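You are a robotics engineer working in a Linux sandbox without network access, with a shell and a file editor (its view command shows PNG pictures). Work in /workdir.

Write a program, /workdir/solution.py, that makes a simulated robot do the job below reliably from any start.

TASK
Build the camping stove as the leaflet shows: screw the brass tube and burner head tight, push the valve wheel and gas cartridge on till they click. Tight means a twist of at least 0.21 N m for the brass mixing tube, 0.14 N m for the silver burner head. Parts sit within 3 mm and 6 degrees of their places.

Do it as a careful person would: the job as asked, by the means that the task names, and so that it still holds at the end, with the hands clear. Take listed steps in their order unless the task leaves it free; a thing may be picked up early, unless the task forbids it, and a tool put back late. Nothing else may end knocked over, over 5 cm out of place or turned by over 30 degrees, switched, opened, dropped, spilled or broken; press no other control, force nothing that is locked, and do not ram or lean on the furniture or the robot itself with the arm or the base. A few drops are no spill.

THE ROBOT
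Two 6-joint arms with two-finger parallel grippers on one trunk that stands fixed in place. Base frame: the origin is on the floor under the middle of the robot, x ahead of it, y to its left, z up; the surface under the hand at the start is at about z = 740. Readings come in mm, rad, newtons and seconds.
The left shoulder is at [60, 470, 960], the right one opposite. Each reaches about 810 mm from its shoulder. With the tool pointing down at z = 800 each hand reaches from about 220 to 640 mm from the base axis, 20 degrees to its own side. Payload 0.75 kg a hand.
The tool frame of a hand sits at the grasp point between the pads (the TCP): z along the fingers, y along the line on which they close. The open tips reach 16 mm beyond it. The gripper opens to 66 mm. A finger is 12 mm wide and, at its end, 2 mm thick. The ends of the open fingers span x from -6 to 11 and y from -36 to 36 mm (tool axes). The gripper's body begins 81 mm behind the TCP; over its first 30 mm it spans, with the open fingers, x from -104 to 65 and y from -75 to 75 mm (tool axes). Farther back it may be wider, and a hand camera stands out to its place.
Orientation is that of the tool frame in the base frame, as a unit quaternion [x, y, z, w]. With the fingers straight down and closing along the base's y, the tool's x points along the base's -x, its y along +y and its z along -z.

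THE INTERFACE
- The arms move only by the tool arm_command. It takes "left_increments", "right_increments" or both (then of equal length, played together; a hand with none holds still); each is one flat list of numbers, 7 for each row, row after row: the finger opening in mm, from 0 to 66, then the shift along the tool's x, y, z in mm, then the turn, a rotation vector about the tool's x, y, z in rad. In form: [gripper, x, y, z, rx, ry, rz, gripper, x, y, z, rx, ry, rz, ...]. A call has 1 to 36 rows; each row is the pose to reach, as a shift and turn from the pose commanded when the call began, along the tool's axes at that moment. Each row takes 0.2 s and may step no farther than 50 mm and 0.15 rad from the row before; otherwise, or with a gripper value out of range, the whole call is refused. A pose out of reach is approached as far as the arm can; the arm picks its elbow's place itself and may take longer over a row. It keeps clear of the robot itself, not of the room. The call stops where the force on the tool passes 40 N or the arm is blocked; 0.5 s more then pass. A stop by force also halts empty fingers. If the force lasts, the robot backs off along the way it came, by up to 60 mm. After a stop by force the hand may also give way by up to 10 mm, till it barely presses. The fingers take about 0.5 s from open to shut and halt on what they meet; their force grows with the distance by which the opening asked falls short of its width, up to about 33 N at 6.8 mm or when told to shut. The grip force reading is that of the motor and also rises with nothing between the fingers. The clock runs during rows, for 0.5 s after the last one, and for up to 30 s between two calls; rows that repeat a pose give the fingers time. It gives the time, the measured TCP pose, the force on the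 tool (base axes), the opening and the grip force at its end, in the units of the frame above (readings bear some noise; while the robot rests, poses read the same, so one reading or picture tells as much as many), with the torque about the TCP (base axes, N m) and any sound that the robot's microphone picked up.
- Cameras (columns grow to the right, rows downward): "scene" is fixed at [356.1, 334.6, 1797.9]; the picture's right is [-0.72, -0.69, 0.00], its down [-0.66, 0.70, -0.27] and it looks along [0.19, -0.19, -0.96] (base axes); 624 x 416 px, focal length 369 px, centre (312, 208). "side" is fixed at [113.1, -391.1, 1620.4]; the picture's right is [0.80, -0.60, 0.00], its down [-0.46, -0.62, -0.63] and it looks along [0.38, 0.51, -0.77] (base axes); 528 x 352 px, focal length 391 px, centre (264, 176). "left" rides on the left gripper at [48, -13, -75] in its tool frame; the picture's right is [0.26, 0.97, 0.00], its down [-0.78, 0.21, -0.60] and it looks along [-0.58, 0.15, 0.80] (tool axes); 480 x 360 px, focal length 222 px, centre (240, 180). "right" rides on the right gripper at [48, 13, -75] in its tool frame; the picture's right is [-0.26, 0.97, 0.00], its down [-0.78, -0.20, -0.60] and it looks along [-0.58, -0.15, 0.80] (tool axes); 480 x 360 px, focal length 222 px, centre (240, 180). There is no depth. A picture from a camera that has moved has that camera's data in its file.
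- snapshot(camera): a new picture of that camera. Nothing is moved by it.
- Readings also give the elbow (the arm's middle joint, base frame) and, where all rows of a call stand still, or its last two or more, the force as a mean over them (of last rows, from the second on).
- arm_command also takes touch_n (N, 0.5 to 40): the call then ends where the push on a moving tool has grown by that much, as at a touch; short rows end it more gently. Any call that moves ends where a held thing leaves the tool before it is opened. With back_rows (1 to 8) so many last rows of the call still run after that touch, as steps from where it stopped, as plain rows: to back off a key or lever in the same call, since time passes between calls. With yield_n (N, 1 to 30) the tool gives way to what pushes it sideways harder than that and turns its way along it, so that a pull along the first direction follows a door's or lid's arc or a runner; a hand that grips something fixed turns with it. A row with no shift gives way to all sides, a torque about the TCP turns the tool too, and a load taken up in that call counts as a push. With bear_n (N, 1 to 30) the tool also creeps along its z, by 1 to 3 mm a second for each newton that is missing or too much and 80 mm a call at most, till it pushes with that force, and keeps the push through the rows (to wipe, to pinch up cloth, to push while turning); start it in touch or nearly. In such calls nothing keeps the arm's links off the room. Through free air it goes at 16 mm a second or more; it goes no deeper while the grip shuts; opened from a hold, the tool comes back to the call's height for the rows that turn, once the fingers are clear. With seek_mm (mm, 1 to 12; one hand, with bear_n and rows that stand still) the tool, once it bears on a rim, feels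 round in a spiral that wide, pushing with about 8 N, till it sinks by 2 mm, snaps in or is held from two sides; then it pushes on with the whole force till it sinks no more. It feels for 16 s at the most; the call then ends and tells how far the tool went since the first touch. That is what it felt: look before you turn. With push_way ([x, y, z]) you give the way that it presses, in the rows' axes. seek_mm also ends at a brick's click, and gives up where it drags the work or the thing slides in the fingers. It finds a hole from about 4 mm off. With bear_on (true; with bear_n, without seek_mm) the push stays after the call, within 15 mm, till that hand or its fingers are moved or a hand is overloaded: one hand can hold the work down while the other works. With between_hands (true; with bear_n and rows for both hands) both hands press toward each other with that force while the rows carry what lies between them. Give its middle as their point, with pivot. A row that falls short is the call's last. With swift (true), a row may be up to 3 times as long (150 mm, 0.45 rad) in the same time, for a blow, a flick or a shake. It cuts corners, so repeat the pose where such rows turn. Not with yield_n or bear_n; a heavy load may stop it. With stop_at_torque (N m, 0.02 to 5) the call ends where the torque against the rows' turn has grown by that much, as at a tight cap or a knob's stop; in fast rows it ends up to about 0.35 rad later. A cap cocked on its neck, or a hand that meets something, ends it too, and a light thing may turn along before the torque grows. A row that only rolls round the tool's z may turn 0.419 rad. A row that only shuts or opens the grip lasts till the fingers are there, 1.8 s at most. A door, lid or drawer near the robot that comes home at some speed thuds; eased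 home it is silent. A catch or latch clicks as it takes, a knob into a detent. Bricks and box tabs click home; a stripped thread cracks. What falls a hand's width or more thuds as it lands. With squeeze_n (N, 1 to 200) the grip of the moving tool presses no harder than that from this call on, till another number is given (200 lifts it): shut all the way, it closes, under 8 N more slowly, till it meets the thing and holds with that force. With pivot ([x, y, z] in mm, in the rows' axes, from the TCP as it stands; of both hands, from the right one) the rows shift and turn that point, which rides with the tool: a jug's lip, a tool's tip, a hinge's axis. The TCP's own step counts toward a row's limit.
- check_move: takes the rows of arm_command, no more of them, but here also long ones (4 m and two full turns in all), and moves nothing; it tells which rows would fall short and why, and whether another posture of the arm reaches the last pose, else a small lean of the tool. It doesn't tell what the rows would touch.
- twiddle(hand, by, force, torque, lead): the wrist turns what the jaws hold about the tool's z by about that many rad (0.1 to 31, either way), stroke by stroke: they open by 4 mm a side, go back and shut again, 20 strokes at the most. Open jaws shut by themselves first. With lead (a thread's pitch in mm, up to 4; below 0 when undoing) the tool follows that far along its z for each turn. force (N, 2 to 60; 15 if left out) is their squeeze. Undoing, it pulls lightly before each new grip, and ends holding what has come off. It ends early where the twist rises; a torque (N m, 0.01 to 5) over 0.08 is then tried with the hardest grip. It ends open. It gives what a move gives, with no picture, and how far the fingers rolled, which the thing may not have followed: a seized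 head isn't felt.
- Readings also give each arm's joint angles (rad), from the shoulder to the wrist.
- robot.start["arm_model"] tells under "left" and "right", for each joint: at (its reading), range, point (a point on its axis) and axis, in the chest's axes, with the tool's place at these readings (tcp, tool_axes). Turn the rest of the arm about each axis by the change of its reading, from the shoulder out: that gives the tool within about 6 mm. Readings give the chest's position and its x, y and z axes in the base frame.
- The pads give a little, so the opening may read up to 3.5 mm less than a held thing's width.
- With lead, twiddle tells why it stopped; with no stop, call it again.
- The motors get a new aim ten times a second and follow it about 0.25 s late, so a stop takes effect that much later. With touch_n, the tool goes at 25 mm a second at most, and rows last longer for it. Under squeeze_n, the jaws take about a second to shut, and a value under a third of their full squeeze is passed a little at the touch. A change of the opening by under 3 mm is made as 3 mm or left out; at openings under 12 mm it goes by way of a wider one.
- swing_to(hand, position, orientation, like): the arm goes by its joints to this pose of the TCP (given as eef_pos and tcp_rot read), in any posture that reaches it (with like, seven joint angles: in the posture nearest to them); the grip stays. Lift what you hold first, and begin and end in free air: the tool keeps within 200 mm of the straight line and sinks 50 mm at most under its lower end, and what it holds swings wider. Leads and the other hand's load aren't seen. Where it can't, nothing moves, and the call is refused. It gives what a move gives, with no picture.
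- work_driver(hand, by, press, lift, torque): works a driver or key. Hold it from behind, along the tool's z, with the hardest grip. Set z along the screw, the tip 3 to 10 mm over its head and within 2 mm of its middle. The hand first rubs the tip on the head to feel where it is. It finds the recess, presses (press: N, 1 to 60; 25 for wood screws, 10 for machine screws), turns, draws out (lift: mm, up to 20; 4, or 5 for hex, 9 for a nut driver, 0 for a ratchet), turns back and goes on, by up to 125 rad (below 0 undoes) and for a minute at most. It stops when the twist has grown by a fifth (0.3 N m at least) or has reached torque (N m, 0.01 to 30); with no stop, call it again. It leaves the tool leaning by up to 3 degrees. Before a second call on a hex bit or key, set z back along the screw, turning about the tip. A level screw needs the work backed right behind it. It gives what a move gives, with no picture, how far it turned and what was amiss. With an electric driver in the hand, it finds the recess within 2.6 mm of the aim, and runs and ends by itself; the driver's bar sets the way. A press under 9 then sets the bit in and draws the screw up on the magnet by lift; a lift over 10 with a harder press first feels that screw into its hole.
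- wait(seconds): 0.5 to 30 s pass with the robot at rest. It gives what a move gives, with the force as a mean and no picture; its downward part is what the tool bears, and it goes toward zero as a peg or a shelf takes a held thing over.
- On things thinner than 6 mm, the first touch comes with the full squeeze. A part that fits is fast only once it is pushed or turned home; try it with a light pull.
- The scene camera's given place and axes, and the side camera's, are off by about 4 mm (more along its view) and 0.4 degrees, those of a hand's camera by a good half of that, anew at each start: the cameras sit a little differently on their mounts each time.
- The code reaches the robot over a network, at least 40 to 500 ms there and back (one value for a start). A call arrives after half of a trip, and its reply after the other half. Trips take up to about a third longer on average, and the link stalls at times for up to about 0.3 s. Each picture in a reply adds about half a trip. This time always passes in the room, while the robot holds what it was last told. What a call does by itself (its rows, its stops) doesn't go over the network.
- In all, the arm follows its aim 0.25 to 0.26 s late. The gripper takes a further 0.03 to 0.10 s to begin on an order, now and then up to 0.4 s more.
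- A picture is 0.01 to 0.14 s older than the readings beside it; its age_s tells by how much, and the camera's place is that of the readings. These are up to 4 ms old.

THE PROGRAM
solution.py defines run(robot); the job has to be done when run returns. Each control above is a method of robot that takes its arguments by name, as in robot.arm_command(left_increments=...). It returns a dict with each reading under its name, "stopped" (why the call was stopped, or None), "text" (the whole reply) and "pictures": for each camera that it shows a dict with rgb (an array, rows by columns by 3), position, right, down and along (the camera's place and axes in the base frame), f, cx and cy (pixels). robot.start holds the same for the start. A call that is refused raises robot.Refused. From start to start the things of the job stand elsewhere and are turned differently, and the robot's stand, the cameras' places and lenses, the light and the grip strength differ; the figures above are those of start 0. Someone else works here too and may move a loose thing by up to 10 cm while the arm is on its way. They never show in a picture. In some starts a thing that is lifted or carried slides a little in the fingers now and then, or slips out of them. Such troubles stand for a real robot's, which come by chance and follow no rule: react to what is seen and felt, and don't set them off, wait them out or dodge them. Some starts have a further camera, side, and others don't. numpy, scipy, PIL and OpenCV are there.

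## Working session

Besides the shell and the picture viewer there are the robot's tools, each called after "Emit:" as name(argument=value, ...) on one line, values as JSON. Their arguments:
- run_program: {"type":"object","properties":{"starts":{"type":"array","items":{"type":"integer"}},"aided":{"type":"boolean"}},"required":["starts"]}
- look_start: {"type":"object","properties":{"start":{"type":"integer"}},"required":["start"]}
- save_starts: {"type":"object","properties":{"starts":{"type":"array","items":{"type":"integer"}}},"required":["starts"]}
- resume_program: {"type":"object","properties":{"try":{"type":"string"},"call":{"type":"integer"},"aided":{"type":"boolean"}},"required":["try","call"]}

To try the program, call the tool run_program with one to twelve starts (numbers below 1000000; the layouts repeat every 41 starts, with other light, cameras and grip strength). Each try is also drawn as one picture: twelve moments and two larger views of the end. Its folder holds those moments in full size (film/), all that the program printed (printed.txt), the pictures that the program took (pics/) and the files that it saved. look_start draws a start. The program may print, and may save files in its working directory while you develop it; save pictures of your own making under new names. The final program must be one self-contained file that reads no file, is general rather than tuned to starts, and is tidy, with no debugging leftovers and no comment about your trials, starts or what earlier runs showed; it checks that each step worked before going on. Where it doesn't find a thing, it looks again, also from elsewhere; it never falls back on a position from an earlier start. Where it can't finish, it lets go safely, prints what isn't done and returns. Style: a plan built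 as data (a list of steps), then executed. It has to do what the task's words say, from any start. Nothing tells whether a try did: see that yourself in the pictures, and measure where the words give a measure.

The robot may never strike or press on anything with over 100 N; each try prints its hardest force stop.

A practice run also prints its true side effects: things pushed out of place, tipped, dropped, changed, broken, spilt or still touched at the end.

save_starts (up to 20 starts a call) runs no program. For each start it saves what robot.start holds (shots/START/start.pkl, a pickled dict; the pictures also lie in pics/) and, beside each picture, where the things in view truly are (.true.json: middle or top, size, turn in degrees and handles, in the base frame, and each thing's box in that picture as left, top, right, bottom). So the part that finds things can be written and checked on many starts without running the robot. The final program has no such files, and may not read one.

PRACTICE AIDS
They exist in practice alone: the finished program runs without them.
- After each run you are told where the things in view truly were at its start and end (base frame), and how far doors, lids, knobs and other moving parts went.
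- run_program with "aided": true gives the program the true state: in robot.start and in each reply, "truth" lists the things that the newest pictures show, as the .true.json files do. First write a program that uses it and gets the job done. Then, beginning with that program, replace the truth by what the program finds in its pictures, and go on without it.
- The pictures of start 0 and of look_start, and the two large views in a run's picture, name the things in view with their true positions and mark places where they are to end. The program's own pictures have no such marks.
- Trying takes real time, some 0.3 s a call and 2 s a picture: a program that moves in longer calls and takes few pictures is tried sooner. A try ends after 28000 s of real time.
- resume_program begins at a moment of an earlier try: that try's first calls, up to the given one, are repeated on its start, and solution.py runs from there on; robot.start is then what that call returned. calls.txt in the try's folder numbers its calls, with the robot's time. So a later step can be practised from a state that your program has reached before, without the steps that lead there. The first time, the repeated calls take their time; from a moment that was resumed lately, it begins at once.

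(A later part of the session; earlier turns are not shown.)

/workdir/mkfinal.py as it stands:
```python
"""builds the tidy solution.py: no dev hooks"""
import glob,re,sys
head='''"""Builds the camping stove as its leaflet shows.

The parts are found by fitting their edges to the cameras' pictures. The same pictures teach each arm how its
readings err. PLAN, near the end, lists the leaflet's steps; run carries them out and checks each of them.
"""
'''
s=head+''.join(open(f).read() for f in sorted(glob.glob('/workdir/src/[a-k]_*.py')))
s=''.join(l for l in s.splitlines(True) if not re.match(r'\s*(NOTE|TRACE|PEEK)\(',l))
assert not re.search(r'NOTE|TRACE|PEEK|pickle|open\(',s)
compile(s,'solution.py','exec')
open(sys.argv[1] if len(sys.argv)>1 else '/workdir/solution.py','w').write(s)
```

Emit:
run_program(starts=[771,853,894,935,850,891,855,857,823,824,826,841])

```text
start 771: the program ran to its end; ended at 2534 s after 932 calls; force stops 0; side effects: none; picture: runs/056_start771/film.png
truly, at the start (base frame, mm): black slotted dish middle [474.0, -327.0, 763.0], turned 80.0 degrees; steel pot arm middle [373.0, 389.0, 789.0], turned 0.0 degrees; steel pot arm middle [373.0, 339.0, 789.0], turned 0.0 degrees; steel pot arm middle [373.0, 289.0, 789.0], turned 0.0 degrees; gold wind petal middle [508.0, 424.0, 784.0], turned 0.0 degrees; gold wind petal middle [508.0, 384.0, 784.0], turned 0.0 degrees; gold wind petal middle [508.0, 344.0, 784.0], turned 0.0 degrees; gold wind petal middle [508.0, 304.0, 784.0], turned 0.0 degrees; gold wind petal middle [508.0, 264.0, 784.0], turned 0.0 degrees; gold wind petal middle [508.0, 224.0, 784.0], turned 0.0 degrees; brass mixing tube middle [354.0, -209.0, 772.0], turned -98.0 degrees; silver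 burner head middle [302.0, 42.0, 762.0], turned -24.0 degrees; black valve wheel middle [587.0, 3.0, 763.0], turned -39.0 degrees; blue gas cartridge middle [573.0, -133.0, 787.0], turned -180.0 degrees; orange stove body middle [458.0, 67.0, 786.0], turned -90.0 degrees; stove board middle [458.0, 40.0, 753.0], turned -90.0 degrees
truly, at the end (base frame, mm): black slotted dish middle [413.0, 87.0, 801.0], turned 35.0 degrees; steel pot arm middle [372.0, 58.0, 831.0], turned -145.0 degrees; steel pot arm middle [408.0, 136.0, 831.0], turned 95.0 degrees; steel pot arm middle [458.0, 65.0, 831.0], turned -25.0 degrees; gold wind petal middle [439.0, 142.0, 825.0], turned -25.0 degrees; gold wind petal middle [474.0, 92.0, 825.0], turned -85.0 degrees; gold wind petal middle [378.0, 136.0, 825.0], turned -145.0 degrees; gold wind petal middle [352.0, 81.0, 825.0], turned -85.0 degrees; gold wind petal middle [388.0, 31.0, 825.0], turned -25.0 degrees; gold wind petal middle [448.0, 37.0, 825.0], turned -145.0 degrees; brass mixing tube middle [413.0, 87.0, 823.0], turned 165.0 degrees; silver burner head middle [413.0, 87.0, 838.0], turned -12.0 degrees; black valve wheel middle [421.0, -7.0, 816.0], turned -56.0 degrees; blue gas cartridge middle [433.0, -118.0, 788.0], turned 14.0 degrees; green hiking shorts middle [529.0, -642.0, 773.0], its own corners (two of the hem, then the upper outer ends) [[482.0, -632.0, 741.0], [487.0, -749.0, 741.0], [596.0, -764.0, 745.0], [622.0, -615.0, 743.0]], the middle of its top edge [551.0, -719.0, 741.0], 19% lying open
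Trying again: the petal 2 doesn't go into its seat.
The stove is built.

start 853: the program ran to its end; ended at 2172 s after 908 calls; force stops 0; side effects: none; picture: runs/056_start853/film.png
truly, at the start (base frame, mm): black slotted dish middle [474.0, -327.0, 763.0], turned 80.0 degrees; steel pot arm middle [374.0, 389.0, 789.0], turned 0.0 degrees; steel pot arm middle [374.0, 339.0, 789.0], turned 0.0 degrees; steel pot arm middle [374.0, 289.0, 789.0], turned 0.0 degrees; gold wind petal middle [508.0, 424.0, 784.0], turned 0.0 degrees; gold wind petal middle [508.0, 384.0, 784.0], turned 0.0 degrees; gold wind petal middle [508.0, 344.0, 784.0], turned 0.0 degrees; gold wind petal middle [508.0, 304.0, 784.0], turned 0.0 degrees; gold wind petal middle [508.0, 264.0, 784.0], turned 0.0 degrees; gold wind petal middle [508.0, 224.0, 784.0], turned 0.0 degrees; brass mixing tube middle [354.0, -209.0, 772.0], turned -98.0 degrees; silver burner head middle [302.0, 42.0, 762.0], turned -24.0 degrees; black valve wheel middle [587.0, 3.0, 763.0], turned -39.0 degrees; blue gas cartridge middle [573.0, -133.0, 787.0], turned -180.0 degrees; orange stove body middle [458.0, 66.0, 786.0], turned -90.0 degrees; stove board middle [458.0, 40.0, 753.0], turned -90.0 degrees
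truly, at the end (base frame, mm): black slotted dish middle [411.0, 86.0, 801.0], turned 35.0 degrees; steel pot arm middle [370.0, 58.0, 831.0], turned -144.0 degrees; steel pot arm middle [404.0, 135.0, 831.0], turned 95.0 degrees; steel pot arm middle [457.0, 67.0, 831.0], turned -25.0 degrees; gold wind petal middle [436.0, 141.0, 825.0], turned -25.0 degrees; gold wind petal middle [471.0, 92.0, 825.0], turned -85.0 degrees; gold wind petal middle [376.0, 136.0, 825.0], turned -145.0 degrees; gold wind petal middle [350.0, 80.0, 825.0], turned -85.0 degrees; gold wind petal middle [386.0, 31.0, 825.0], turned -25.0 degrees; gold wind petal middle [446.0, 37.0, 825.0], turned -145.0 degrees; brass mixing tube middle [411.0, 86.0, 823.0], turned 163.0 degrees; silver burner head middle [411.0, 86.0, 838.0], turned -34.0 degrees; black valve wheel middle [419.0, -7.0, 816.0], turned -51.0 degrees; blue gas cartridge middle [434.0, -119.0, 788.0], turned 10.0 degrees; green hiking shorts middle [529.0, -643.0, 773.0], its own corners (two of the hem, then the upper outer ends) [[481.0, -633.0, 741.0], [487.0, -750.0, 741.0], [596.0, -764.0, 745.0], [622.0, -615.0, 743.0]], the middle of its top edge [550.0, -719.0, 741.0], 19% lying open
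The stove is built.

start 894: the program ran to its end; ended at 2028 s after 833 calls; force stops 0; side effects: none; picture: runs/056_start894/film.png
truly, at the start (base frame, mm): black slotted dish middle [474.0, -327.0, 763.0], turned 80.0 degrees; steel pot arm middle [373.0, 389.0, 789.0], turned 0.0 degrees; steel pot arm middle [373.0, 339.0, 789.0], turned 0.0 degrees; steel pot arm middle [373.0, 289.0, 789.0], turned 0.0 degrees; gold wind petal middle [508.0, 424.0, 784.0], turned 0.0 degrees; gold wind petal middle [508.0, 384.0, 784.0], turned 0.0 degrees; gold wind petal middle [508.0, 344.0, 784.0], turned 0.0 degrees; gold wind petal middle [508.0, 304.0, 784.0], turned 0.0 degrees; gold wind petal middle [508.0, 264.0, 784.0], turned 0.0 degrees; gold wind petal middle [508.0, 224.0, 784.0], turned 0.0 degrees; brass mixing tube middle [354.0, -209.0, 772.0], turned -98.0 degrees; silver burner head middle [302.0, 42.0, 762.0], turned -24.0 degrees; black valve wheel middle [587.0, 3.0, 763.0], turned -39.0 degrees; blue gas cartridge middle [573.0, -133.0, 787.0], turned -180.0 degrees; orange stove body middle [458.0, 67.0, 786.0], turned -90.0 degrees; stove board middle [458.0, 40.0, 753.0], turned -90.0 degrees
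truly, at the end (base frame, mm): black slotted dish middle [411.0, 86.0, 801.0], turned 35.0 degrees; steel pot arm middle [371.0, 57.0, 831.0], turned -145.0 degrees; steel pot arm middle [405.0, 135.0, 831.0], turned 95.0 degrees; steel pot arm middle [457.0, 65.0, 831.0], turned -24.0 degrees; gold wind petal middle [437.0, 141.0, 825.0], turned -25.0 degrees; gold wind petal middle [472.0, 91.0, 825.0], turned -85.0 degrees; gold wind petal middle [376.0, 135.0, 825.0], turned -145.0 degrees; gold wind petal middle [351.0, 80.0, 825.0], turned -85.0 degrees; gold wind petal middle [386.0, 30.0, 825.0], turned -25.0 degrees; gold wind petal middle [447.0, 36.0, 825.0], turned -145.0 degrees; brass mixing tube middle [411.0, 86.0, 823.0], turned 148.0 degrees; silver burner head middle [411.0, 86.0, 838.0], turned -43.0 degrees; black valve wheel middle [420.0, -7.0, 816.0], turned -49.0 degrees; blue gas cartridge middle [431.0, -118.0, 788.0], turned -174.0 degrees; green hiking shorts middle [529.0, -642.0, 773.0], its own corners (two of the hem, then the upper outer ends) [[482.0, -632.0, 741.0], [487.0, -749.0, 741.0], [596.0, -764.0, 745.0], [622.0, -615.0, 743.0]], the middle of its top edge [551.0, -719.0, 741.0], 19% lying open
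The stove is built.

start 935: the program ran to its end; ended at 2136 s after 919 calls; force stops 0; side effects: none; picture: runs/056_start935/film.png
truly, at the start (base frame, mm): black slotted dish middle [474.0, -327.0, 763.0], turned 80.0 degrees; steel pot arm middle [374.0, 389.0, 789.0], turned 0.0 degrees; steel pot arm middle [374.0, 339.0, 789.0], turned 0.0 degrees; steel pot arm middle [374.0, 289.0, 789.0], turned 0.0 degrees; gold wind petal middle [508.0, 424.0, 784.0], turned 0.0 degrees; gold wind petal middle [508.0, 384.0, 784.0], turned 0.0 degrees; gold wind petal middle [508.0, 344.0, 784.0], turned 0.0 degrees; gold wind petal middle [508.0, 304.0, 784.0], turned 0.0 degrees; gold wind petal middle [508.0, 264.0, 784.0], turned 0.0 degrees; gold wind petal middle [508.0, 224.0, 784.0], turned 0.0 degrees; brass mixing tube middle [354.0, -209.0, 772.0], turned -98.0 degrees; silver burner head middle [302.0, 42.0, 762.0], turned -24.0 degrees; black valve wheel middle [587.0, 3.0, 763.0], turned -39.0 degrees; blue gas cartridge middle [573.0, -133.0, 787.0], turned -180.0 degrees; orange stove body middle [458.0, 66.0, 786.0], turned -90.0 degrees; stove board middle [458.0, 40.0, 753.0], turned -90.0 degrees
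truly, at the end (base frame, mm): black slotted dish middle [412.0, 85.0, 801.0], turned 35.0 degrees; steel pot arm middle [371.0, 58.0, 831.0], turned -145.0 degrees; steel pot arm middle [406.0, 133.0, 831.0], turned 95.0 degrees; steel pot arm middle [457.0, 64.0, 831.0], turned -25.0 degrees; gold wind petal middle [438.0, 140.0, 825.0], turned -25.0 degrees; gold wind petal middle [473.0, 90.0, 825.0], turned -85.0 degrees; gold wind petal middle [377.0, 134.0, 825.0], turned -145.0 degrees; gold wind petal middle [352.0, 79.0, 825.0], turned -85.0 degrees; gold wind petal middle [386.0, 30.0, 825.0], turned -25.0 degrees; gold wind petal middle [447.0, 35.0, 825.0], turned -145.0 degrees; brass mixing tube middle [412.0, 85.0, 823.0], turned 141.0 degrees; silver burner head middle [412.0, 85.0, 838.0], turned -22.0 degrees; black valve wheel middle [421.0, -8.0, 816.0], turned -35.0 degrees; blue gas cartridge middle [432.0, -120.0, 788.0], turned 34.0 degrees; green hiking shorts middle [529.0, -643.0, 773.0], its own corners (two of the hem, then the upper outer ends) [[481.0, -633.0, 741.0], [487.0, -750.0, 741.0], [596.0, -764.0, 745.0], [622.0, -615.0, 743.0]], the middle of its top edge [550.0, -719.0, 741.0], 19% lying open
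The stove is built.

start 850: the program ran to its end; ended at 2426 s after 907 calls; force stops 0; side effects: none; picture: runs/056_start850/film.png
truly, at the start (base frame, mm): black slotted dish middle [455.0, -443.0, 763.0], turned 86.0 degrees; steel pot arm middle [374.0, 339.0, 789.0], turned 0.0 degrees; steel pot arm middle [374.0, 289.0, 789.0], turned 0.0 degrees; steel pot arm middle [374.0, 239.0, 789.0], turned 0.0 degrees; gold wind petal middle [508.0, 375.0, 784.0], turned 0.0 degrees; gold wind petal middle [508.0, 335.0, 784.0], turned 0.0 degrees; gold wind petal middle [508.0, 295.0, 784.0], turned 0.0 degrees; gold wind petal middle [508.0, 255.0, 784.0], turned 0.0 degrees; gold wind petal middle [508.0, 215.0, 784.0], turned 0.0 degrees; gold wind petal middle [508.0, 175.0, 784.0], turned 0.0 degrees; brass mixing tube middle [460.0, -140.0, 772.0], turned 5.0 degrees; silver burner head middle [546.0, 27.0, 762.0], turned 1.0 degrees; black valve wheel middle [408.0, -219.0, 763.0], turned 95.0 degrees; blue gas cartridge middle [573.0, -183.0, 787.0], turned -180.0 degrees; orange stove body middle [458.0, 16.0, 786.0], turned -90.0 degrees; stove board middle [458.0, -10.0, 753.0], turned -90.0 degrees
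truly, at the end (base frame, mm): black slotted dish middle [458.0, 50.0, 801.0], turned 30.0 degrees; steel pot arm middle [414.0, 27.0, 831.0], turned -150.0 degrees; steel pot arm middle [458.0, 99.0, 831.0], turned 90.0 degrees; steel pot arm middle [502.0, 26.0, 831.0], turned -30.0 degrees; gold wind petal middle [489.0, 102.0, 825.0], turned -30.0 degrees; gold wind petal middle [519.0, 50.0, 825.0], turned -90.0 degrees; gold wind petal middle [428.0, 103.0, 825.0], turned 30.0 degrees; gold wind petal middle [397.0, 50.0, 825.0], turned -90.0 degrees; gold wind petal middle [428.0, -3.0, 825.0], turned -30.0 degrees; gold wind petal middle [489.0, -3.0, 825.0], turned -150.0 degrees; brass mixing tube middle [458.0, 50.0, 823.0], turned 9.0 degrees; silver burner head middle [458.0, 50.0, 838.0], turned 65.0 degrees; black valve wheel middle [458.0, -44.0, 816.0], turned 109.0 degrees; blue gas cartridge middle [459.0, -156.0, 788.0], turned 169.0 degrees; green hiking shorts middle [529.0, -693.0, 773.0], its own corners (two of the hem, then the upper outer ends) [[481.0, -683.0, 741.0], [487.0, -800.0, 741.0], [596.0, -814.0, 745.0], [622.0, -665.0, 743.0]], the middle of its top edge [550.0, -769.0, 741.0], 19% lying open
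The stove is built.

start 891: the program ran to its end; ended at 2428 s after 1046 calls; force stops 0; side effects: none; picture: runs/056_start891/film.png
truly, at the start (base frame, mm): black slotted dish middle [455.0, -443.0, 763.0], turned 86.0 degrees; steel pot arm middle [374.0, 339.0, 789.0], turned 0.0 degrees; steel pot arm middle [374.0, 289.0, 789.0], turned 0.0 degrees; steel pot arm middle [374.0, 239.0, 789.0], turned 0.0 degrees; gold wind petal middle [508.0, 375.0, 784.0], turned 0.0 degrees; gold wind petal middle [508.0, 335.0, 784.0], turned 0.0 degrees; gold wind petal middle [508.0, 295.0, 784.0], turned 0.0 degrees; gold wind petal middle [508.0, 255.0, 784.0], turned 0.0 degrees; gold wind petal middle [508.0, 215.0, 784.0], turned 0.0 degrees; gold wind petal middle [508.0, 175.0, 784.0], turned 0.0 degrees; brass mixing tube middle [460.0, -140.0, 772.0], turned 5.0 degrees; silver burner head middle [546.0, 27.0, 762.0], turned 1.0 degrees; black valve wheel middle [408.0, -219.0, 763.0], turned 95.0 degrees; blue gas cartridge middle [573.0, -183.0, 787.0], turned -180.0 degrees; orange stove body middle [458.0, 16.0, 786.0], turned -90.0 degrees; stove board middle [458.0, -10.0, 753.0], turned -90.0 degrees
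truly, at the end (base frame, mm): black slotted dish middle [414.0, 38.0, 801.0], turned 155.0 degrees; steel pot arm middle [373.0, 9.0, 831.0], turned -145.0 degrees; steel pot arm middle [409.0, 87.0, 831.0], turned 95.0 degrees; steel pot arm middle [458.0, 17.0, 831.0], turned -24.0 degrees; gold wind petal middle [440.0, 93.0, 825.0], turned -25.0 degrees; gold wind petal middle [474.0, 43.0, 825.0], turned -85.0 degrees; gold wind petal middle [379.0, 88.0, 825.0], turned -145.0 degrees; gold wind petal middle [353.0, 32.0, 825.0], turned -85.0 degrees; gold wind petal middle [388.0, -17.0, 825.0], turned -25.0 degrees; gold wind petal middle [449.0, -12.0, 825.0], turned -145.0 degrees; brass mixing tube middle [414.0, 38.0, 823.0], turned 11.0 degrees; silver burner head middle [414.0, 38.0, 838.0], turned -101.0 degrees; black valve wheel middle [422.0, -55.0, 816.0], turned 115.0 degrees; blue gas cartridge middle [433.0, -167.0, 788.0], turned 37.0 degrees; green hiking shorts middle [529.0, -693.0, 773.0], its own corners (two of the hem, then the upper outer ends) [[481.0, -683.0, 741.0], [487.0, -800.0, 741.0], [596.0, -814.0, 745.0], [622.0, -665.0, 743.0]], the middle of its top edge [550.0, -769.0, 741.0], 19% lying open
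Trying again: the petal 2 doesn't go into its seat.
The stove is built.

start 855: the program ran to its end; ended at 2450 s after 920 calls; force stops 0; side effects: none; picture: runs/056_start855/film.png
truly, at the start (base frame, mm): black slotted dish middle [460.0, -266.0, 763.0], turned -95.0 degrees; steel pot arm middle [374.0, 439.0, 789.0], turned 0.0 degrees; steel pot arm middle [374.0, 389.0, 789.0], turned 0.0 degrees; steel pot arm middle [374.0, 339.0, 789.0], turned 0.0 degrees; gold wind petal middle [508.0, 474.0, 784.0], turned 0.0 degrees; gold wind petal middle [508.0, 434.0, 784.0], turned 0.0 degrees; gold wind petal middle [508.0, 394.0, 784.0], turned 0.0 degrees; gold wind petal middle [508.0, 354.0, 784.0], turned 0.0 degrees; gold wind petal middle [508.0, 314.0, 784.0], turned 0.0 degrees; gold wind petal middle [508.0, 274.0, 784.0], turned 0.0 degrees; brass mixing tube middle [454.0, -44.0, 772.0], turned 29.0 degrees; silver burner head middle [555.0, 55.0, 762.0], turned 44.0 degrees; black valve wheel middle [365.0, -62.0, 763.0], turned 73.0 degrees; blue gas cartridge middle [573.0, -83.0, 787.0], turned -180.0 degrees; orange stove body middle [458.0, 116.0, 786.0], turned -90.0 degrees; stove board middle [458.0, 90.0, 753.0], turned -90.0 degrees
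truly, at the end (base frame, mm): black slotted dish middle [459.0, 149.0, 801.0], turned 29.0 degrees; steel pot arm middle [416.0, 124.0, 831.0], turned -152.0 degrees; steel pot arm middle [459.0, 199.0, 831.0], turned 90.0 degrees; steel pot arm middle [501.0, 124.0, 831.0], turned -31.0 degrees; gold wind petal middle [490.0, 201.0, 825.0], turned -31.0 degrees; gold wind petal middle [519.0, 149.0, 825.0], turned -90.0 degrees; gold wind petal middle [429.0, 202.0, 825.0], turned 29.0 degrees; gold wind petal middle [398.0, 150.0, 825.0], turned -91.0 degrees; gold wind petal middle [428.0, 97.0, 825.0], turned -31.0 degrees; gold wind petal middle [488.0, 96.0, 825.0], turned -151.0 degrees; brass mixing tube middle [459.0, 150.0, 823.0], turned 11.0 degrees; silver burner head middle [459.0, 150.0, 838.0], turned 29.0 degrees; black valve wheel middle [458.0, 56.0, 816.0], turned 87.0 degrees; blue gas cartridge middle [456.0, -56.0, 788.0], turned 4.0 degrees; green hiking shorts middle [529.0, -593.0, 773.0], its own corners (two of the hem, then the upper outer ends) [[481.0, -583.0, 741.0], [487.0, -700.0, 741.0], [596.0, -714.0, 745.0], [622.0, -565.0, 743.0]], the middle of its top edge [550.0, -669.0, 741.0], 19% lying open
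Trying again: the petal 6 doesn't go into its seat.
Trying again: the petal 6 doesn't go into its seat.
The stove is built.

start 857: the program ran to its end; ended at 1901 s after 811 calls; force stops 0; side effects: none; picture: runs/056_start857/film.png
truly, at the start (base frame, mm): black slotted dish middle [437.0, -316.0, 763.0], turned 14.0 degrees; steel pot arm middle [324.0, 439.0, 789.0], turned 0.0 degrees; steel pot arm middle [324.0, 389.0, 789.0], turned 0.0 degrees; steel pot arm middle [324.0, 339.0, 789.0], turned 0.0 degrees; gold wind petal middle [458.0, 474.0, 784.0], turned 0.0 degrees; gold wind petal middle [458.0, 434.0, 784.0], turned 0.0 degrees; gold wind petal middle [458.0, 394.0, 784.0], turned 0.0 degrees; gold wind petal middle [458.0, 354.0, 784.0], turned 0.0 degrees; gold wind petal middle [458.0, 314.0, 784.0], turned 0.0 degrees; gold wind petal middle [458.0, 274.0, 784.0], turned 0.0 degrees; brass mixing tube middle [501.0, 80.0, 772.0], turned -12.0 degrees; silver burner head middle [273.0, 129.0, 762.0], turned -13.0 degrees; black valve wheel middle [392.0, -179.0, 763.0], turned 143.0 degrees; blue gas cartridge middle [523.0, -83.0, 787.0], turned -180.0 degrees; orange stove body middle [408.0, 116.0, 786.0], turned -90.0 degrees; stove board middle [408.0, 90.0, 753.0], turned -90.0 degrees
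truly, at the end (base frame, mm): black slotted dish middle [408.0, 149.0, 801.0], turned 150.0 degrees; steel pot arm middle [365.0, 125.0, 831.0], turned -150.0 degrees; steel pot arm middle [409.0, 198.0, 831.0], turned 90.0 degrees; steel pot arm middle [452.0, 126.0, 831.0], turned -30.0 degrees; gold wind petal middle [439.0, 202.0, 825.0], turned -30.0 degrees; gold wind petal middle [469.0, 149.0, 825.0], turned -90.0 degrees; gold wind petal middle [373.0, 200.0, 825.0], turned 7.0 degrees; gold wind petal middle [347.0, 149.0, 825.0], turned -90.0 degrees; gold wind petal middle [378.0, 97.0, 825.0], turned -30.0 degrees; gold wind petal middle [439.0, 97.0, 825.0], turned 30.0 degrees; brass mixing tube middle [408.0, 150.0, 823.0], turned -16.0 degrees; silver burner head middle [408.0, 150.0, 838.0], turned 0.0 degrees; black valve wheel middle [408.0, 56.0, 816.0], turned -157.0 degrees; blue gas cartridge middle [406.0, -56.0, 788.0], turned 161.0 degrees; green hiking shorts middle [479.0, -593.0, 773.0], its own corners (two of the hem, then the upper outer ends) [[431.0, -583.0, 741.0], [437.0, -700.0, 741.0], [546.0, -714.0, 745.0], [572.0, -565.0, 743.0]], the middle of its top edge [500.0, -669.0, 741.0], 19% lying open
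Trying again: the petal 4 doesn't go into its seat.
Trying again: the petal 4 doesn't go into its seat.
The stove is built.

start 823: the program ran to its end; ended at 4159 s after 1448 calls; force stops 0; side effects: none; picture: runs/056_start823/film.png
truly, at the start (base frame, mm): black slotted dish middle [515.0, -339.0, 763.0], turned -46.0 degrees; steel pot arm middle [424.0, 389.0, 789.0], turned 0.0 degrees; steel pot arm middle [424.0, 339.0, 789.0], turned 0.0 degrees; steel pot arm middle [424.0, 289.0, 789.0], turned 0.0 degrees; gold wind petal middle [558.0, 424.0, 784.0], turned 0.0 degrees; gold wind petal middle [558.0, 384.0, 784.0], turned 0.0 degrees; gold wind petal middle [558.0, 344.0, 784.0], turned 0.0 degrees; gold wind petal middle [558.0, 304.0, 784.0], turned 0.0 degrees; gold wind petal middle [558.0, 264.0, 784.0], turned 0.0 degrees; gold wind petal middle [558.0, 224.0, 784.0], turned 0.0 degrees; brass mixing tube middle [606.0, 70.0, 772.0], turned 18.0 degrees; silver burner head middle [519.0, -145.0, 762.0], turned -55.0 degrees; black valve wheel middle [392.0, 3.0, 763.0], turned 154.0 degrees; blue gas cartridge middle [623.0, -133.0, 787.0], turned -180.0 degrees; orange stove body middle [508.0, 66.0, 786.0], turned -90.0 degrees; stove board middle [508.0, 40.0, 753.0], turned -90.0 degrees
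truly, at the end (base frame, mm): black slotted dish middle [462.0, 85.0, 801.0], turned 35.0 degrees; steel pot arm middle [421.0, 57.0, 831.0], turned -145.0 degrees; steel pot arm middle [458.0, 134.0, 831.0], turned 95.0 degrees; steel pot arm middle [508.0, 66.0, 831.0], turned -25.0 degrees; gold wind petal middle [488.0, 140.0, 825.0], turned -25.0 degrees; gold wind petal middle [523.0, 90.0, 825.0], turned -85.0 degrees; gold wind petal middle [427.0, 135.0, 825.0], turned 35.0 degrees; gold wind petal middle [402.0, 80.0, 825.0], turned -85.0 degrees; gold wind petal middle [436.0, 30.0, 825.0], turned -25.0 degrees; gold wind petal middle [497.0, 35.0, 825.0], turned -145.0 degrees; brass mixing tube middle [462.0, 85.0, 823.0], turned -7.0 degrees; silver burner head middle [462.0, 85.0, 838.0], turned -8.0 degrees; black valve wheel middle [470.0, -9.0, 816.0], turned 159.0 degrees; blue gas cartridge middle [480.0, -120.0, 788.0], turned 164.0 degrees; green hiking shorts middle [579.0, -643.0, 773.0], its own corners (two of the hem, then the upper outer ends) [[531.0, -633.0, 741.0], [537.0, -750.0, 741.0], [646.0, -764.0, 745.0], [672.0, -615.0, 743.0]], the middle of its top edge [600.0, -719.0, 741.0], 19% lying open
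Trying again: the wheel isn't to be found.
Trying again: the wheel isn't to be found.
Trying again: the dish slipped out of the right hand.
Trying again: the dish slipped out of the right hand.
Trying again: the wheel isn't to be found.
Trying again: the wheel isn't to be found.
Trying again: the wheel isn't to be found.
Trying again: the wheel isn't to be found.
Trying again: the wheel isn't to be found.
Trying again: the petal 3 doesn't go into its seat.
Trying again: the petal 3 doesn't go into its seat.
Trying again: the petal 6 doesn't go into its seat.
The stove is built.

start 824: the program ran to its end; ended at 2014 s after 750 calls; force stops 2, the hardest at 52 N; side effects: none; picture: runs/056_start824/film.png
truly, at the start (base frame, mm): black slotted dish middle [539.0, -312.0, 763.0], turned 70.0 degrees; steel pot arm middle [474.0, 439.0, 789.0], turned 0.0 degrees; steel pot arm middle [474.0, 389.0, 789.0], turned 0.0 degrees; steel pot arm middle [474.0, 339.0, 789.0], turned 0.0 degrees; gold wind petal middle [608.0, 474.0, 784.0], turned 0.0 degrees; gold wind petal middle [608.0, 434.0, 784.0], turned 0.0 degrees; gold wind petal middle [608.0, 394.0, 784.0], turned 0.0 degrees; gold wind petal middle [608.0, 354.0, 784.0], turned 0.0 degrees; gold wind petal middle [608.0, 314.0, 784.0], turned 0.0 degrees; gold wind petal middle [608.0, 274.0, 784.0], turned 0.0 degrees; brass mixing tube middle [708.0, 136.0, 772.0], turned 81.0 degrees; silver burner head middle [491.0, -47.0, 762.0], turned 96.0 degrees; black valve wheel middle [406.0, 7.0, 763.0], turned -39.0 degrees; blue gas cartridge middle [673.0, -83.0, 787.0], turned -180.0 degrees; orange stove body middle [558.0, 116.0, 786.0], turned -90.0 degrees; stove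 board middle [558.0, 90.0, 753.0], turned -90.0 degrees
truly, at the end (base frame, mm): black slotted dish middle [514.0, 137.0, 801.0], turned 155.0 degrees; steel pot arm middle [405.0, 420.0, 789.0], turned 5.0 degrees; steel pot arm middle [409.0, 382.0, 767.0], turned 3.0 degrees; steel pot arm middle [561.0, 115.0, 830.0], turned -24.0 degrees; gold wind petal middle [536.0, 462.0, 784.0], turned 5.0 degrees; gold wind petal middle [540.0, 422.0, 784.0], turned 5.0 degrees; gold wind petal middle [543.0, 382.0, 784.0], turned 5.0 degrees; gold wind petal middle [547.0, 342.0, 784.0], turned 5.0 degrees; gold wind petal middle [550.0, 302.0, 784.0], turned 5.0 degrees; gold wind petal middle [554.0, 263.0, 784.0], turned 5.0 degrees; brass mixing tube middle [514.0, 137.0, 823.0], turned 10.0 degrees; silver burner head middle [514.0, 137.0, 838.0], turned 105.0 degrees; black valve wheel middle [522.0, 43.0, 816.0], turned -21.0 degrees; blue gas cartridge middle [649.0, -87.0, 788.0], turned 5.0 degrees; green hiking shorts middle [629.0, -593.0, 773.0], its own corners (two of the hem, then the upper outer ends) [[581.0, -583.0, 741.0], [587.0, -700.0, 741.0], [696.0, -714.0, 745.0], [722.0, -565.0, 743.0]], the middle of its top edge [650.0, -669.0, 741.0], 19% lying open
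Trying again: the head isn't where it was.
Trying again: the stove had stuck aslant in its nest.
Trying again: the pot arm 1 doesn't go into its seat.
Trying again: the left hand was stopped: stopped in row 4 (left hand): the force on the tool passed its limit at 52 N (the readings are from after the stop); the commanded pose is now the measured one.
Trying again: the left hand was stopped: stopped in row 5 (left hand): the force on the tool passed its limit at 41 N (the readings are from after the stop); the commanded pose is now the measured one.
Trying again: the fingers shut to 0 mm on the pot arm 2.
Trying again: no hand can bring the pot arm 2 to its place.
Trying again: no hand can bring the pot arm 2 to its place.
Trying again: no hand can bring the pot arm 2 to its place.
Stopping: no hand can bring the pot arm 2 to its place.
Not done: pot arm 2, pot arm 3, petal 1, petal 2, petal 3, petal 4, petal 5, petal 6, cartridge.

start 826: the program ran to its end; ended at 2218 s after 906 calls; force stops 0; side effects: none; picture: runs/056_start826/film.png
truly, at the start (base frame, mm): black slotted dish middle [521.0, -229.0, 763.0], turned -61.0 degrees; steel pot arm middle [474.0, 489.0, 789.0], turned 0.0 degrees; steel pot arm middle [474.0, 439.0, 789.0], turned 0.0 degrees; steel pot arm middle [474.0, 389.0, 789.0], turned 0.0 degrees; gold wind petal middle [608.0, 524.0, 784.0], turned 0.0 degrees; gold wind petal middle [608.0, 484.0, 784.0], turned 0.0 degrees; gold wind petal middle [608.0, 444.0, 784.0], turned 0.0 degrees; gold wind petal middle [608.0, 404.0, 784.0], turned 0.0 degrees; gold wind petal middle [608.0, 364.0, 784.0], turned 0.0 degrees; gold wind petal middle [608.0, 324.0, 784.0], turned 0.0 degrees; brass mixing tube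 middle [552.0, -88.0, 772.0], turned -60.0 degrees; silver burner head middle [659.0, 168.0, 762.0], turned -32.0 degrees; black valve wheel middle [442.0, 184.0, 763.0], turned 179.0 degrees; blue gas cartridge middle [673.0, -33.0, 787.0], turned -180.0 degrees; orange stove body middle [558.0, 166.0, 786.0], turned -90.0 degrees; stove board middle [558.0, 140.0, 753.0], turned -90.0 degrees
truly, at the end (base frame, mm): black slotted dish middle [514.0, 187.0, 801.0], turned -85.0 degrees; steel pot arm middle [472.0, 159.0, 831.0], turned -146.0 degrees; steel pot arm middle [510.0, 236.0, 831.0], turned 95.0 degrees; steel pot arm middle [558.0, 166.0, 831.0], turned -26.0 degrees; gold wind petal middle [540.0, 242.0, 825.0], turned -25.0 degrees; gold wind petal middle [574.0, 192.0, 825.0], turned -85.0 degrees; gold wind petal middle [479.0, 238.0, 825.0], turned 35.0 degrees; gold wind petal middle [453.0, 183.0, 825.0], turned -85.0 degrees; gold wind petal middle [487.0, 133.0, 825.0], turned -25.0 degrees; gold wind petal middle [548.0, 138.0, 825.0], turned 35.0 degrees; brass mixing tube middle [514.0, 187.0, 823.0], turned -17.0 degrees; silver burner head middle [514.0, 187.0, 838.0], turned -34.0 degrees; black valve wheel middle [522.0, 93.0, 816.0], turned -178.0 degrees; blue gas cartridge middle [530.0, -18.0, 788.0], turned -175.0 degrees; green hiking shorts middle [629.0, -543.0, 773.0], its own corners (two of the hem, then the upper outer ends) [[581.0, -533.0, 741.0], [587.0, -650.0, 741.0], [696.0, -664.0, 745.0], [722.0, -515.0, 743.0]], the middle of its top edge [650.0, -619.0, 741.0], 19% lying open
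Trying again: the petal 4 doesn't go into its seat.
The stove is built.

start 841: the program ran to its end; ended at 2678 s after 999 calls; force stops 0; side effects: none; picture: runs/056_start841/film.png
truly, at the start (base frame, mm): black slotted dish middle [588.0, -298.0, 763.0], turned -71.0 degrees; steel pot arm middle [474.0, 439.0, 789.0], turned 0.0 degrees; steel pot arm middle [474.0, 389.0, 789.0], turned 0.0 degrees; steel pot arm middle [474.0, 339.0, 789.0], turned 0.0 degrees; gold wind petal middle [608.0, 474.0, 784.0], turned 0.0 degrees; gold wind petal middle [608.0, 434.0, 784.0], turned 0.0 degrees; gold wind petal middle [608.0, 394.0, 784.0], turned 0.0 degrees; gold wind petal middle [608.0, 354.0, 784.0], turned 0.0 degrees; gold wind petal middle [608.0, 314.0, 784.0], turned 0.0 degrees; gold wind petal middle [608.0, 274.0, 784.0], turned 0.0 degrees; brass mixing tube middle [668.0, 104.0, 772.0], turned -172.0 degrees; silver burner head middle [554.0, -170.0, 762.0], turned 116.0 degrees; black valve wheel middle [524.0, -40.0, 763.0], turned -80.0 degrees; blue gas cartridge middle [673.0, -83.0, 787.0], turned -180.0 degrees; orange stove body middle [558.0, 116.0, 786.0], turned -90.0 degrees; stove board middle [558.0, 90.0, 753.0], turned -90.0 degrees
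truly, at the end (base frame, mm): black slotted dish middle [513.0, 135.0, 801.0], turned 34.0 degrees; steel pot arm middle [473.0, 107.0, 831.0], turned -146.0 degrees; steel pot arm middle [510.0, 185.0, 831.0], turned 95.0 degrees; steel pot arm middle [558.0, 114.0, 831.0], turned -26.0 degrees; gold wind petal middle [539.0, 191.0, 825.0], turned -25.0 degrees; gold wind petal middle [574.0, 141.0, 825.0], turned -85.0 degrees; gold wind petal middle [479.0, 185.0, 825.0], turned 34.0 degrees; gold wind petal middle [453.0, 130.0, 825.0], turned -85.0 degrees; gold wind petal middle [487.0, 81.0, 825.0], turned -26.0 degrees; gold wind petal middle [549.0, 86.0, 825.0], turned -144.0 degrees; brass mixing tube middle [514.0, 136.0, 823.0], turned 172.0 degrees; silver burner head middle [514.0, 136.0, 838.0], turned 119.0 degrees; black valve wheel middle [521.0, 42.0, 816.0], turned -47.0 degrees; blue gas cartridge middle [533.0, -69.0, 788.0], turned -174.0 degrees; green hiking shorts middle [629.0, -593.0, 773.0], its own corners (two of the hem, then the upper outer ends) [[581.0, -583.0, 741.0], [587.0, -700.0, 741.0], [696.0, -714.0, 745.0], [722.0, -565.0, 743.0]], the middle of its top edge [650.0, -669.0, 741.0], 19% lying open
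Trying again: the petal 6 doesn't go into its seat.
The stove is built.
```

```bash
cd /workdir; python mkfinal.py; awk '/STEP wheel/{f=1} f' runs/056_start824/notes.txt | grep -v "^  l look\|^  r look\|spots" | cut -c1-210 | head -130
```

```text
[1597] STEP wheel
  - board n1100 sup0.67 z0.2 [ 0.24 -0.07 -0.01 -0.   -0.01 -0.  ] #96
  - board n455 sup0.55 z0.1 [ 0.16 -0.16  0.    0.   -0.   -0.03] #97
  r wheel n119 sup0.52 z0.2 [ 0.24 -0.19  0.    0.02 -0.01  0.  ] #98
  r wheel n97 sup0.57 z0.6 [-0.72 -0.4   1.26 -0.25  2.87  0.  ] #98
  r wheel n119 sup0.52 z0.2 [ 0.24 -0.19  0.    0.02 -0.01  0.  ] #98
[1634] direct 1.25 stretch 562.37 tilt 20.0 lean 0.0
  l wheel n114 sup0.61 z7.5 [-5.74  4.75 -0.56 -0.06 -0.05  0.  ] #99
  l wheel n106 sup0.60 z0.8 [-0.26  0.28 -0.21 -0.04  0.04  0.  ] #100
  l wheel n105 sup0.60 z0.5 [ 0.17  0.1   0.12  0.1  -0.04 -0.  ] #101
[1678] pick left wheel gap 24.0 off [-0.31  0.12  0.03  0.36  0.49 -0.22]
[1680] lifted 22.02 24.0
[1680] direct 0.39 stretch 564.32 tilt 19.51 lean 0.0
  l body n533 sup0.64 z2.2 [-0.25  0.66  0.23 -0.23  0.04  0.58] #102
  l body n537 sup0.65 z0.8 [-0.42  0.46  0.24 -0.67  0.58  0.37] #102
  l wheel n92 sup0.72 z1.2 [ 0.11  0.32 -0.03  0.09  0.27 -0.01] #102
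[1688]   toward [0. 0.] 19.9 -> [-0.72 -0.83 21.3  -0.1  -0.17 -0.07] [ 2.2 -2.2  3.4]
[1690]   toward [0. 0.] 14.9 -> [-0.03 -0.2  16.12 -0.44  0.08 -0.08] [ 1.  -1.   3.6]
  l body n548 sup0.63 z2.0 [-0.24  0.06  0.33 -0.21  0.31 -0.14] #103
  l body n549 sup0.63 z0.7 [-0.47  0.    0.43 -0.3   0.62 -0.14] #103
  l wheel n93 sup0.66 z0.5 [-0.09  0.06  0.26 -0.53 -0.29 -0.  ] #103
  l wheel n93 sup0.66 z0.4 [-0.11  0.07  0.29 -0.57 -0.33 -0.  ] #103
[1692]   try 0 [0. 0.] [0. 0.] [-0.33  0.32 13.5 ]
[1694]   toward [0. 0.] 3.9 -> [ 0.86 -0.55  5.63 -0.17 -0.21 -0.06] [-10.8  10.6   2.3]
[1696]   toward (0, 0) -1 -> [ 1.44 -0.92  0.15 -0.22 -0.32 -0.09] [-5.1  5.3  4.8]
  l body n627 sup0.58 z1.7 [-0.44 -0.09  0.1  -0.2   0.22  0.07] #104
  l body n630 sup0.58 z0.6 [-0.74 -0.2   0.27 -0.28  0.49  0.13] #104
  l wheel n116 sup0.59 z1.1 [ 0.23 -0.36  0.04  0.19  0.3  -0.  ] #104
[1721]   thumb 12 [ 0.38 -1.78  3.8 ] [ 5.  -6.2 12.4]
[1723]   thumb 15 [ 0.73 -1.54  4.21] [  8.3 -10.2  16.1]
[1725]   thumb 18 [ 1.4  -1.46  3.76] [-5.3  2.4 16.5]
[1727]   thumb 21 [ 1.7  -1.3   3.76] [ 3.6 -5.7 19.7]
  !! call 641 arm_command t=1728.3 ['heard: snap']
[1728]   thumb 24 [ 2.07 -1.37  5.19] [ 16.  -18.8  25.1]
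  l body n1407 sup0.61 z2.0 [ 0.11  0.82  2.88  3.45 -0.16  0.13] #105
[1743] bed [-0.94 11.19  3.07  3.38  0.31 -0.05]
[1749]   press 4 [-0.57  0.61  3.67] [-2.3  1.   4.3]
[1750]   press -8 [ 1.93 -1.24 -2.57] [ 2.9 -2.6 13.5]
[1752]   press -16 [ 3.4  -1.82 -3.69] [-0.5  0.5 18.7]
[1756] TROUBLE the stove had stuck aslant in its nest
CHECKPOINT wheel+ call 654
[1756] STEP wheel
  l body n1471 sup0.61 z2.1 [ 0.11 -0.9  -3.02 -3.47  0.09 -0.01] #106
[1758] bed [-0.86 10.47  0.   -0.07  0.4  -0.04]
CHECKPOINT potarm1 call 656
[1758] STEP pot arm 1
[1758] direct 0.36 stretch 539.81 tilt 20.0 lean 0.0
[1775] pick left pot arm 1 gap 2.1 off [-2.14  6.6   1.83 -1.03 -0.19  0.31]
[1779] lifted 68.32 1.8
  r shown n139 sup0.74 z2.3 [ 7.98 -1.41 -3.54  0.18  1.3  -0.04] #110
[1790]   shown 2 [ 7.75 -0.07 -3.41 -0.02  1.3  -0.01]
[1798] direct 0.01 stretch 529.21 tilt 21.49 lean 0.0
  l body n501 sup0.62 z1.7 [-0.27  0.17  0.02  0.03  0.29 -0.3 ] #111
  l body n503 sup0.62 z0.8 [-0.74  0.1   0.48 -0.07  0.63 -0.23] #111
  l dish n321 sup0.64 z0.5 [-0.05  0.08 -0.14 -0.14 -0.07  0.14] #111
  l pot arm 1 n58 sup0.70 z3.7 [-1.21  1.58  0.05  0.68  0.03 -0.25] #111
[1808]   toward [0. 0.] 21 -> [ 1.68  0.5  23.21 -0.04 -0.27  0.26] [-2.4  0.1  3.3]
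[1809]   toward [0. 0.] 16 -> [ 1.62  0.89 17.91  0.09 -0.06  0.05] [0.3 0.  5.2]
  l body n554 sup0.62 z1.5 [-0.24  0.08  0.17  0.08  0.28  0.09] #112
  l body n554 sup0.62 z0.5 [-0.39  0.14  0.23  0.15  0.44  0.09] #112
  l dish n306 sup0.62 z0.6 [ 0.01  0.01 -0.16 -0.06 -0.02 -0.05] #112
  l pot arm 1 n46 sup0.67 z0.9 [-0.39  0.1  -0.15 -0.05  0.06 -0.1 ] #112
[1813]   try 0 [0. 0.] [0. 0.] [-0.38 -0.33 14.83]
[1815]   toward [0. 0.] 5 -> [-0.47 -0.13  6.7  -0.13 -0.13  0.31] [-5.7  4.   3.9]
[1817]   toward [0. 0.] 2 -> [ 2.77 -0.04  6.52 -0.02 -0.55  0.21] [-7.7  6.4  3.2]
[1819]   toward [-0.23 -0.07] 22 -> [-1.6  -2.4  22.6  -0.11  0.16 -0.2 ] [ 3.6 -2.7 -6.8]
[1819] TROUBLE the pot arm 1 doesn't go into its seat
CHECKPOINT potarm1+ call 682
[1823] STEP pot arm 1
  r shown n136 sup0.71 z1.2 [ 0.15 -1.17  0.63  0.24  0.69 -0.12] #114
[1836]   shown 0 [-0.09 -0.02  0.38 -0.    0.56 -0.07]
[1844] direct 0.01 stretch 529.41 tilt 22.16 lean 0.0
  l body n498 sup0.64 z0.9 [ 0.13 -0.12 -0.02 -0.05 -0.09 -0.32] #115
  l body n497 sup0.64 z0.3 [ 0.2  -0.17 -0.08 -0.11 -0.16 -0.33] #115
  l dish n322 sup0.64 z0.5 [-0.07 -0.06 -0.05 -0.03  0.03  0.12] #115
  l pot arm 1 n58 sup0.74 z0.4 [-0.13 -0.08 -0.   -0.13  0.02 -0.07] #115
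[1853]   toward [0. 0.] 21 -> [-0.52 -0.59 20.31  0.26  0.03  0.23] [-1.   2.1  3.1]
[1854]   toward [0. 0.] 16 -> [ 0.26 -0.39 16.75 -0.25  0.06  0.04] [-1.1  0.1  4. ]
  l body n563 sup0.62 z0.8 [0.02 0.22 0.16 0.06 0.08 0.28] #116
  l body n562 sup0.63 z0.3 [-0.04  0.24  0.19  0.09  0.13  0.29] #116
  l dish n308 sup0.63 z0.6 [ 0.06  0.03 -0.08 -0.03  0.1  -0.16] #116
  l pot arm 1 n40 sup0.61 z0.3 [-0.07  0.01 -0.02 -0.05  0.03 -0.09] #116
[1860]   try 0 [0. 0.] [0. 0.] [-1.94  0.14 12.02]
[1862]   toward [0. 0.] 5 -> [ 2.5  -0.15  6.85 -0.18 -0.17  0.18] [-6.9  3.9  2.7]
[1864]   toward [0. 0.] 2 -> [ 3.86  0.27  5.36 -0.1  -0.61  0.16] [1.1 0.3 4.8]
[1866]   toward [1.29 0.09] -1 -> [ 4.49  0.83  0.18 -0.03 -0.61 -0.16] [-3.7  3.3  3.6]
  l body n777 sup0.58 z1.3 [ 0.02 -0.18 -0.09  0.2  -0.03  0.06] #117
  l body n777 sup0.58 z0.2 [ 0.02 -0.13 -0.11  0.26 -0.    0.1 ] #117
  l dish n477 sup0.57 z0.5 [ 0.05  0.06 -0.02  0.02 -0.01 -0.13] #117
  l pot arm 1 n127 sup0.66 z2.7 [ 0.09  0.16  0.23  1.15 -1.32  2.56] #117
[1871] seated pot arm 1 [ 0.09  0.16  0.23  1.15 -1.32  2.55] [0.79 2.75] 0.66
[1871] judged pot arm 1 [ 0.09  0.16  0.23  1.15 -1.32  2.55] 1
CHECKPOINT potarm2 call 703
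[1871] STEP pot arm 2
[1871] direct 0.16 stretch 544.37 tilt 0.0 lean 0.0
  !! call 708 arm_command t=1885.8 ['stopped in row 4 (left hand): the force on the tool passed its limit at 52 N (the readings are from after the stop); the commanded pose is now the measured one']
[1886] TROUBLE the left hand was stopped: stopped in row 4 (left hand): the force on the tool passed its limit at 52 N (the readings are from after the stop); the commanded pose is now the measured one
CHECKPOINT potarm2+ call 711
[1891] STEP pot arm 2
[1891] direct 0.16 stretch 544.37 tilt 0.0 lean 0.0
  !! call 716 arm_command t=1899.2 ['stopped in row 5 (left hand): the force on the tool passed its limit at 41 N (the readings are from after the stop); the commanded pose is now the measured one']
[1899] TROUBLE the left hand was stopped: stopped in row 5 (left hand): the force on the tool passed its limit at 41 N (the readings are from after the stop); the commanded pose is now the measured one
CHECKPOINT potarm2++ call 719
[1904] STEP pot arm 2
[1904] direct 0.16 stretch 544.37 tilt 0.0 lean 0.0
[1915] pick left pot arm 2 gap 0.0 off [ 0.43 -0.47  0.92  0.05 -0.08  0.01]
[1915] TROUBLE the fingers shut to 0 mm on the pot arm 2
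CHECKPOINT potarm2+++ call 728
[1921] STEP pot arm 2
  - board n1105 sup0.64 z0.1 [ 0.05  0.12 -0.01 -0.   -0.    0.  ] #124
  - board n454 sup0.56 z0.0 [ 0.03  0.03  0.    0.   -0.   -0.  ] #125
  l pot arm 2 n110 sup0.01 z0.1 [ 0.   -0.   -0.    0.09 -0.    0.18] #126
  - board n1105 sup0.65 z0.1 [ 0.   -0.03 -0.01 -0.   -0.    0.  ] #127
  - board n452 sup0.56 z0.0 [ 0.02 -0.02  0.    0.   -0.    0.01] #128
  l pot arm 2 n137 sup0.69 z3.0 [ 0.82 -2.71 -0.01 -2.03  0.7   0.17] #129
  l pot arm 2 n83 sup0.70 z1.4 [ 0.01 -1.48 -0.04 -1.5  -0.01 -0.15] #130
[1993] TROUBLE no hand can bring the pot arm 2 to its place
CHECKPOINT potarm2++++ call 747
[1993] STEP pot arm 2
[1993] TROUBLE no hand can bring the pot arm 2 to its place
CHECKPOINT potarm2+++++ call 747
[1993] STEP pot arm 2
[1993] TROUBLE no hand can bring the pot arm 2 to its place
CHECKPOINT potarm2++++++ call 747
[1993] STEP pot arm 2
[1993] TROUBLE no hand can bring the pot arm 2 to its place
real 2747.0584064870054 cpu 141.775237166 {'calls': 2454.6215031189786, 'pics': 105.94426974600356} calls 750 pics 131
```

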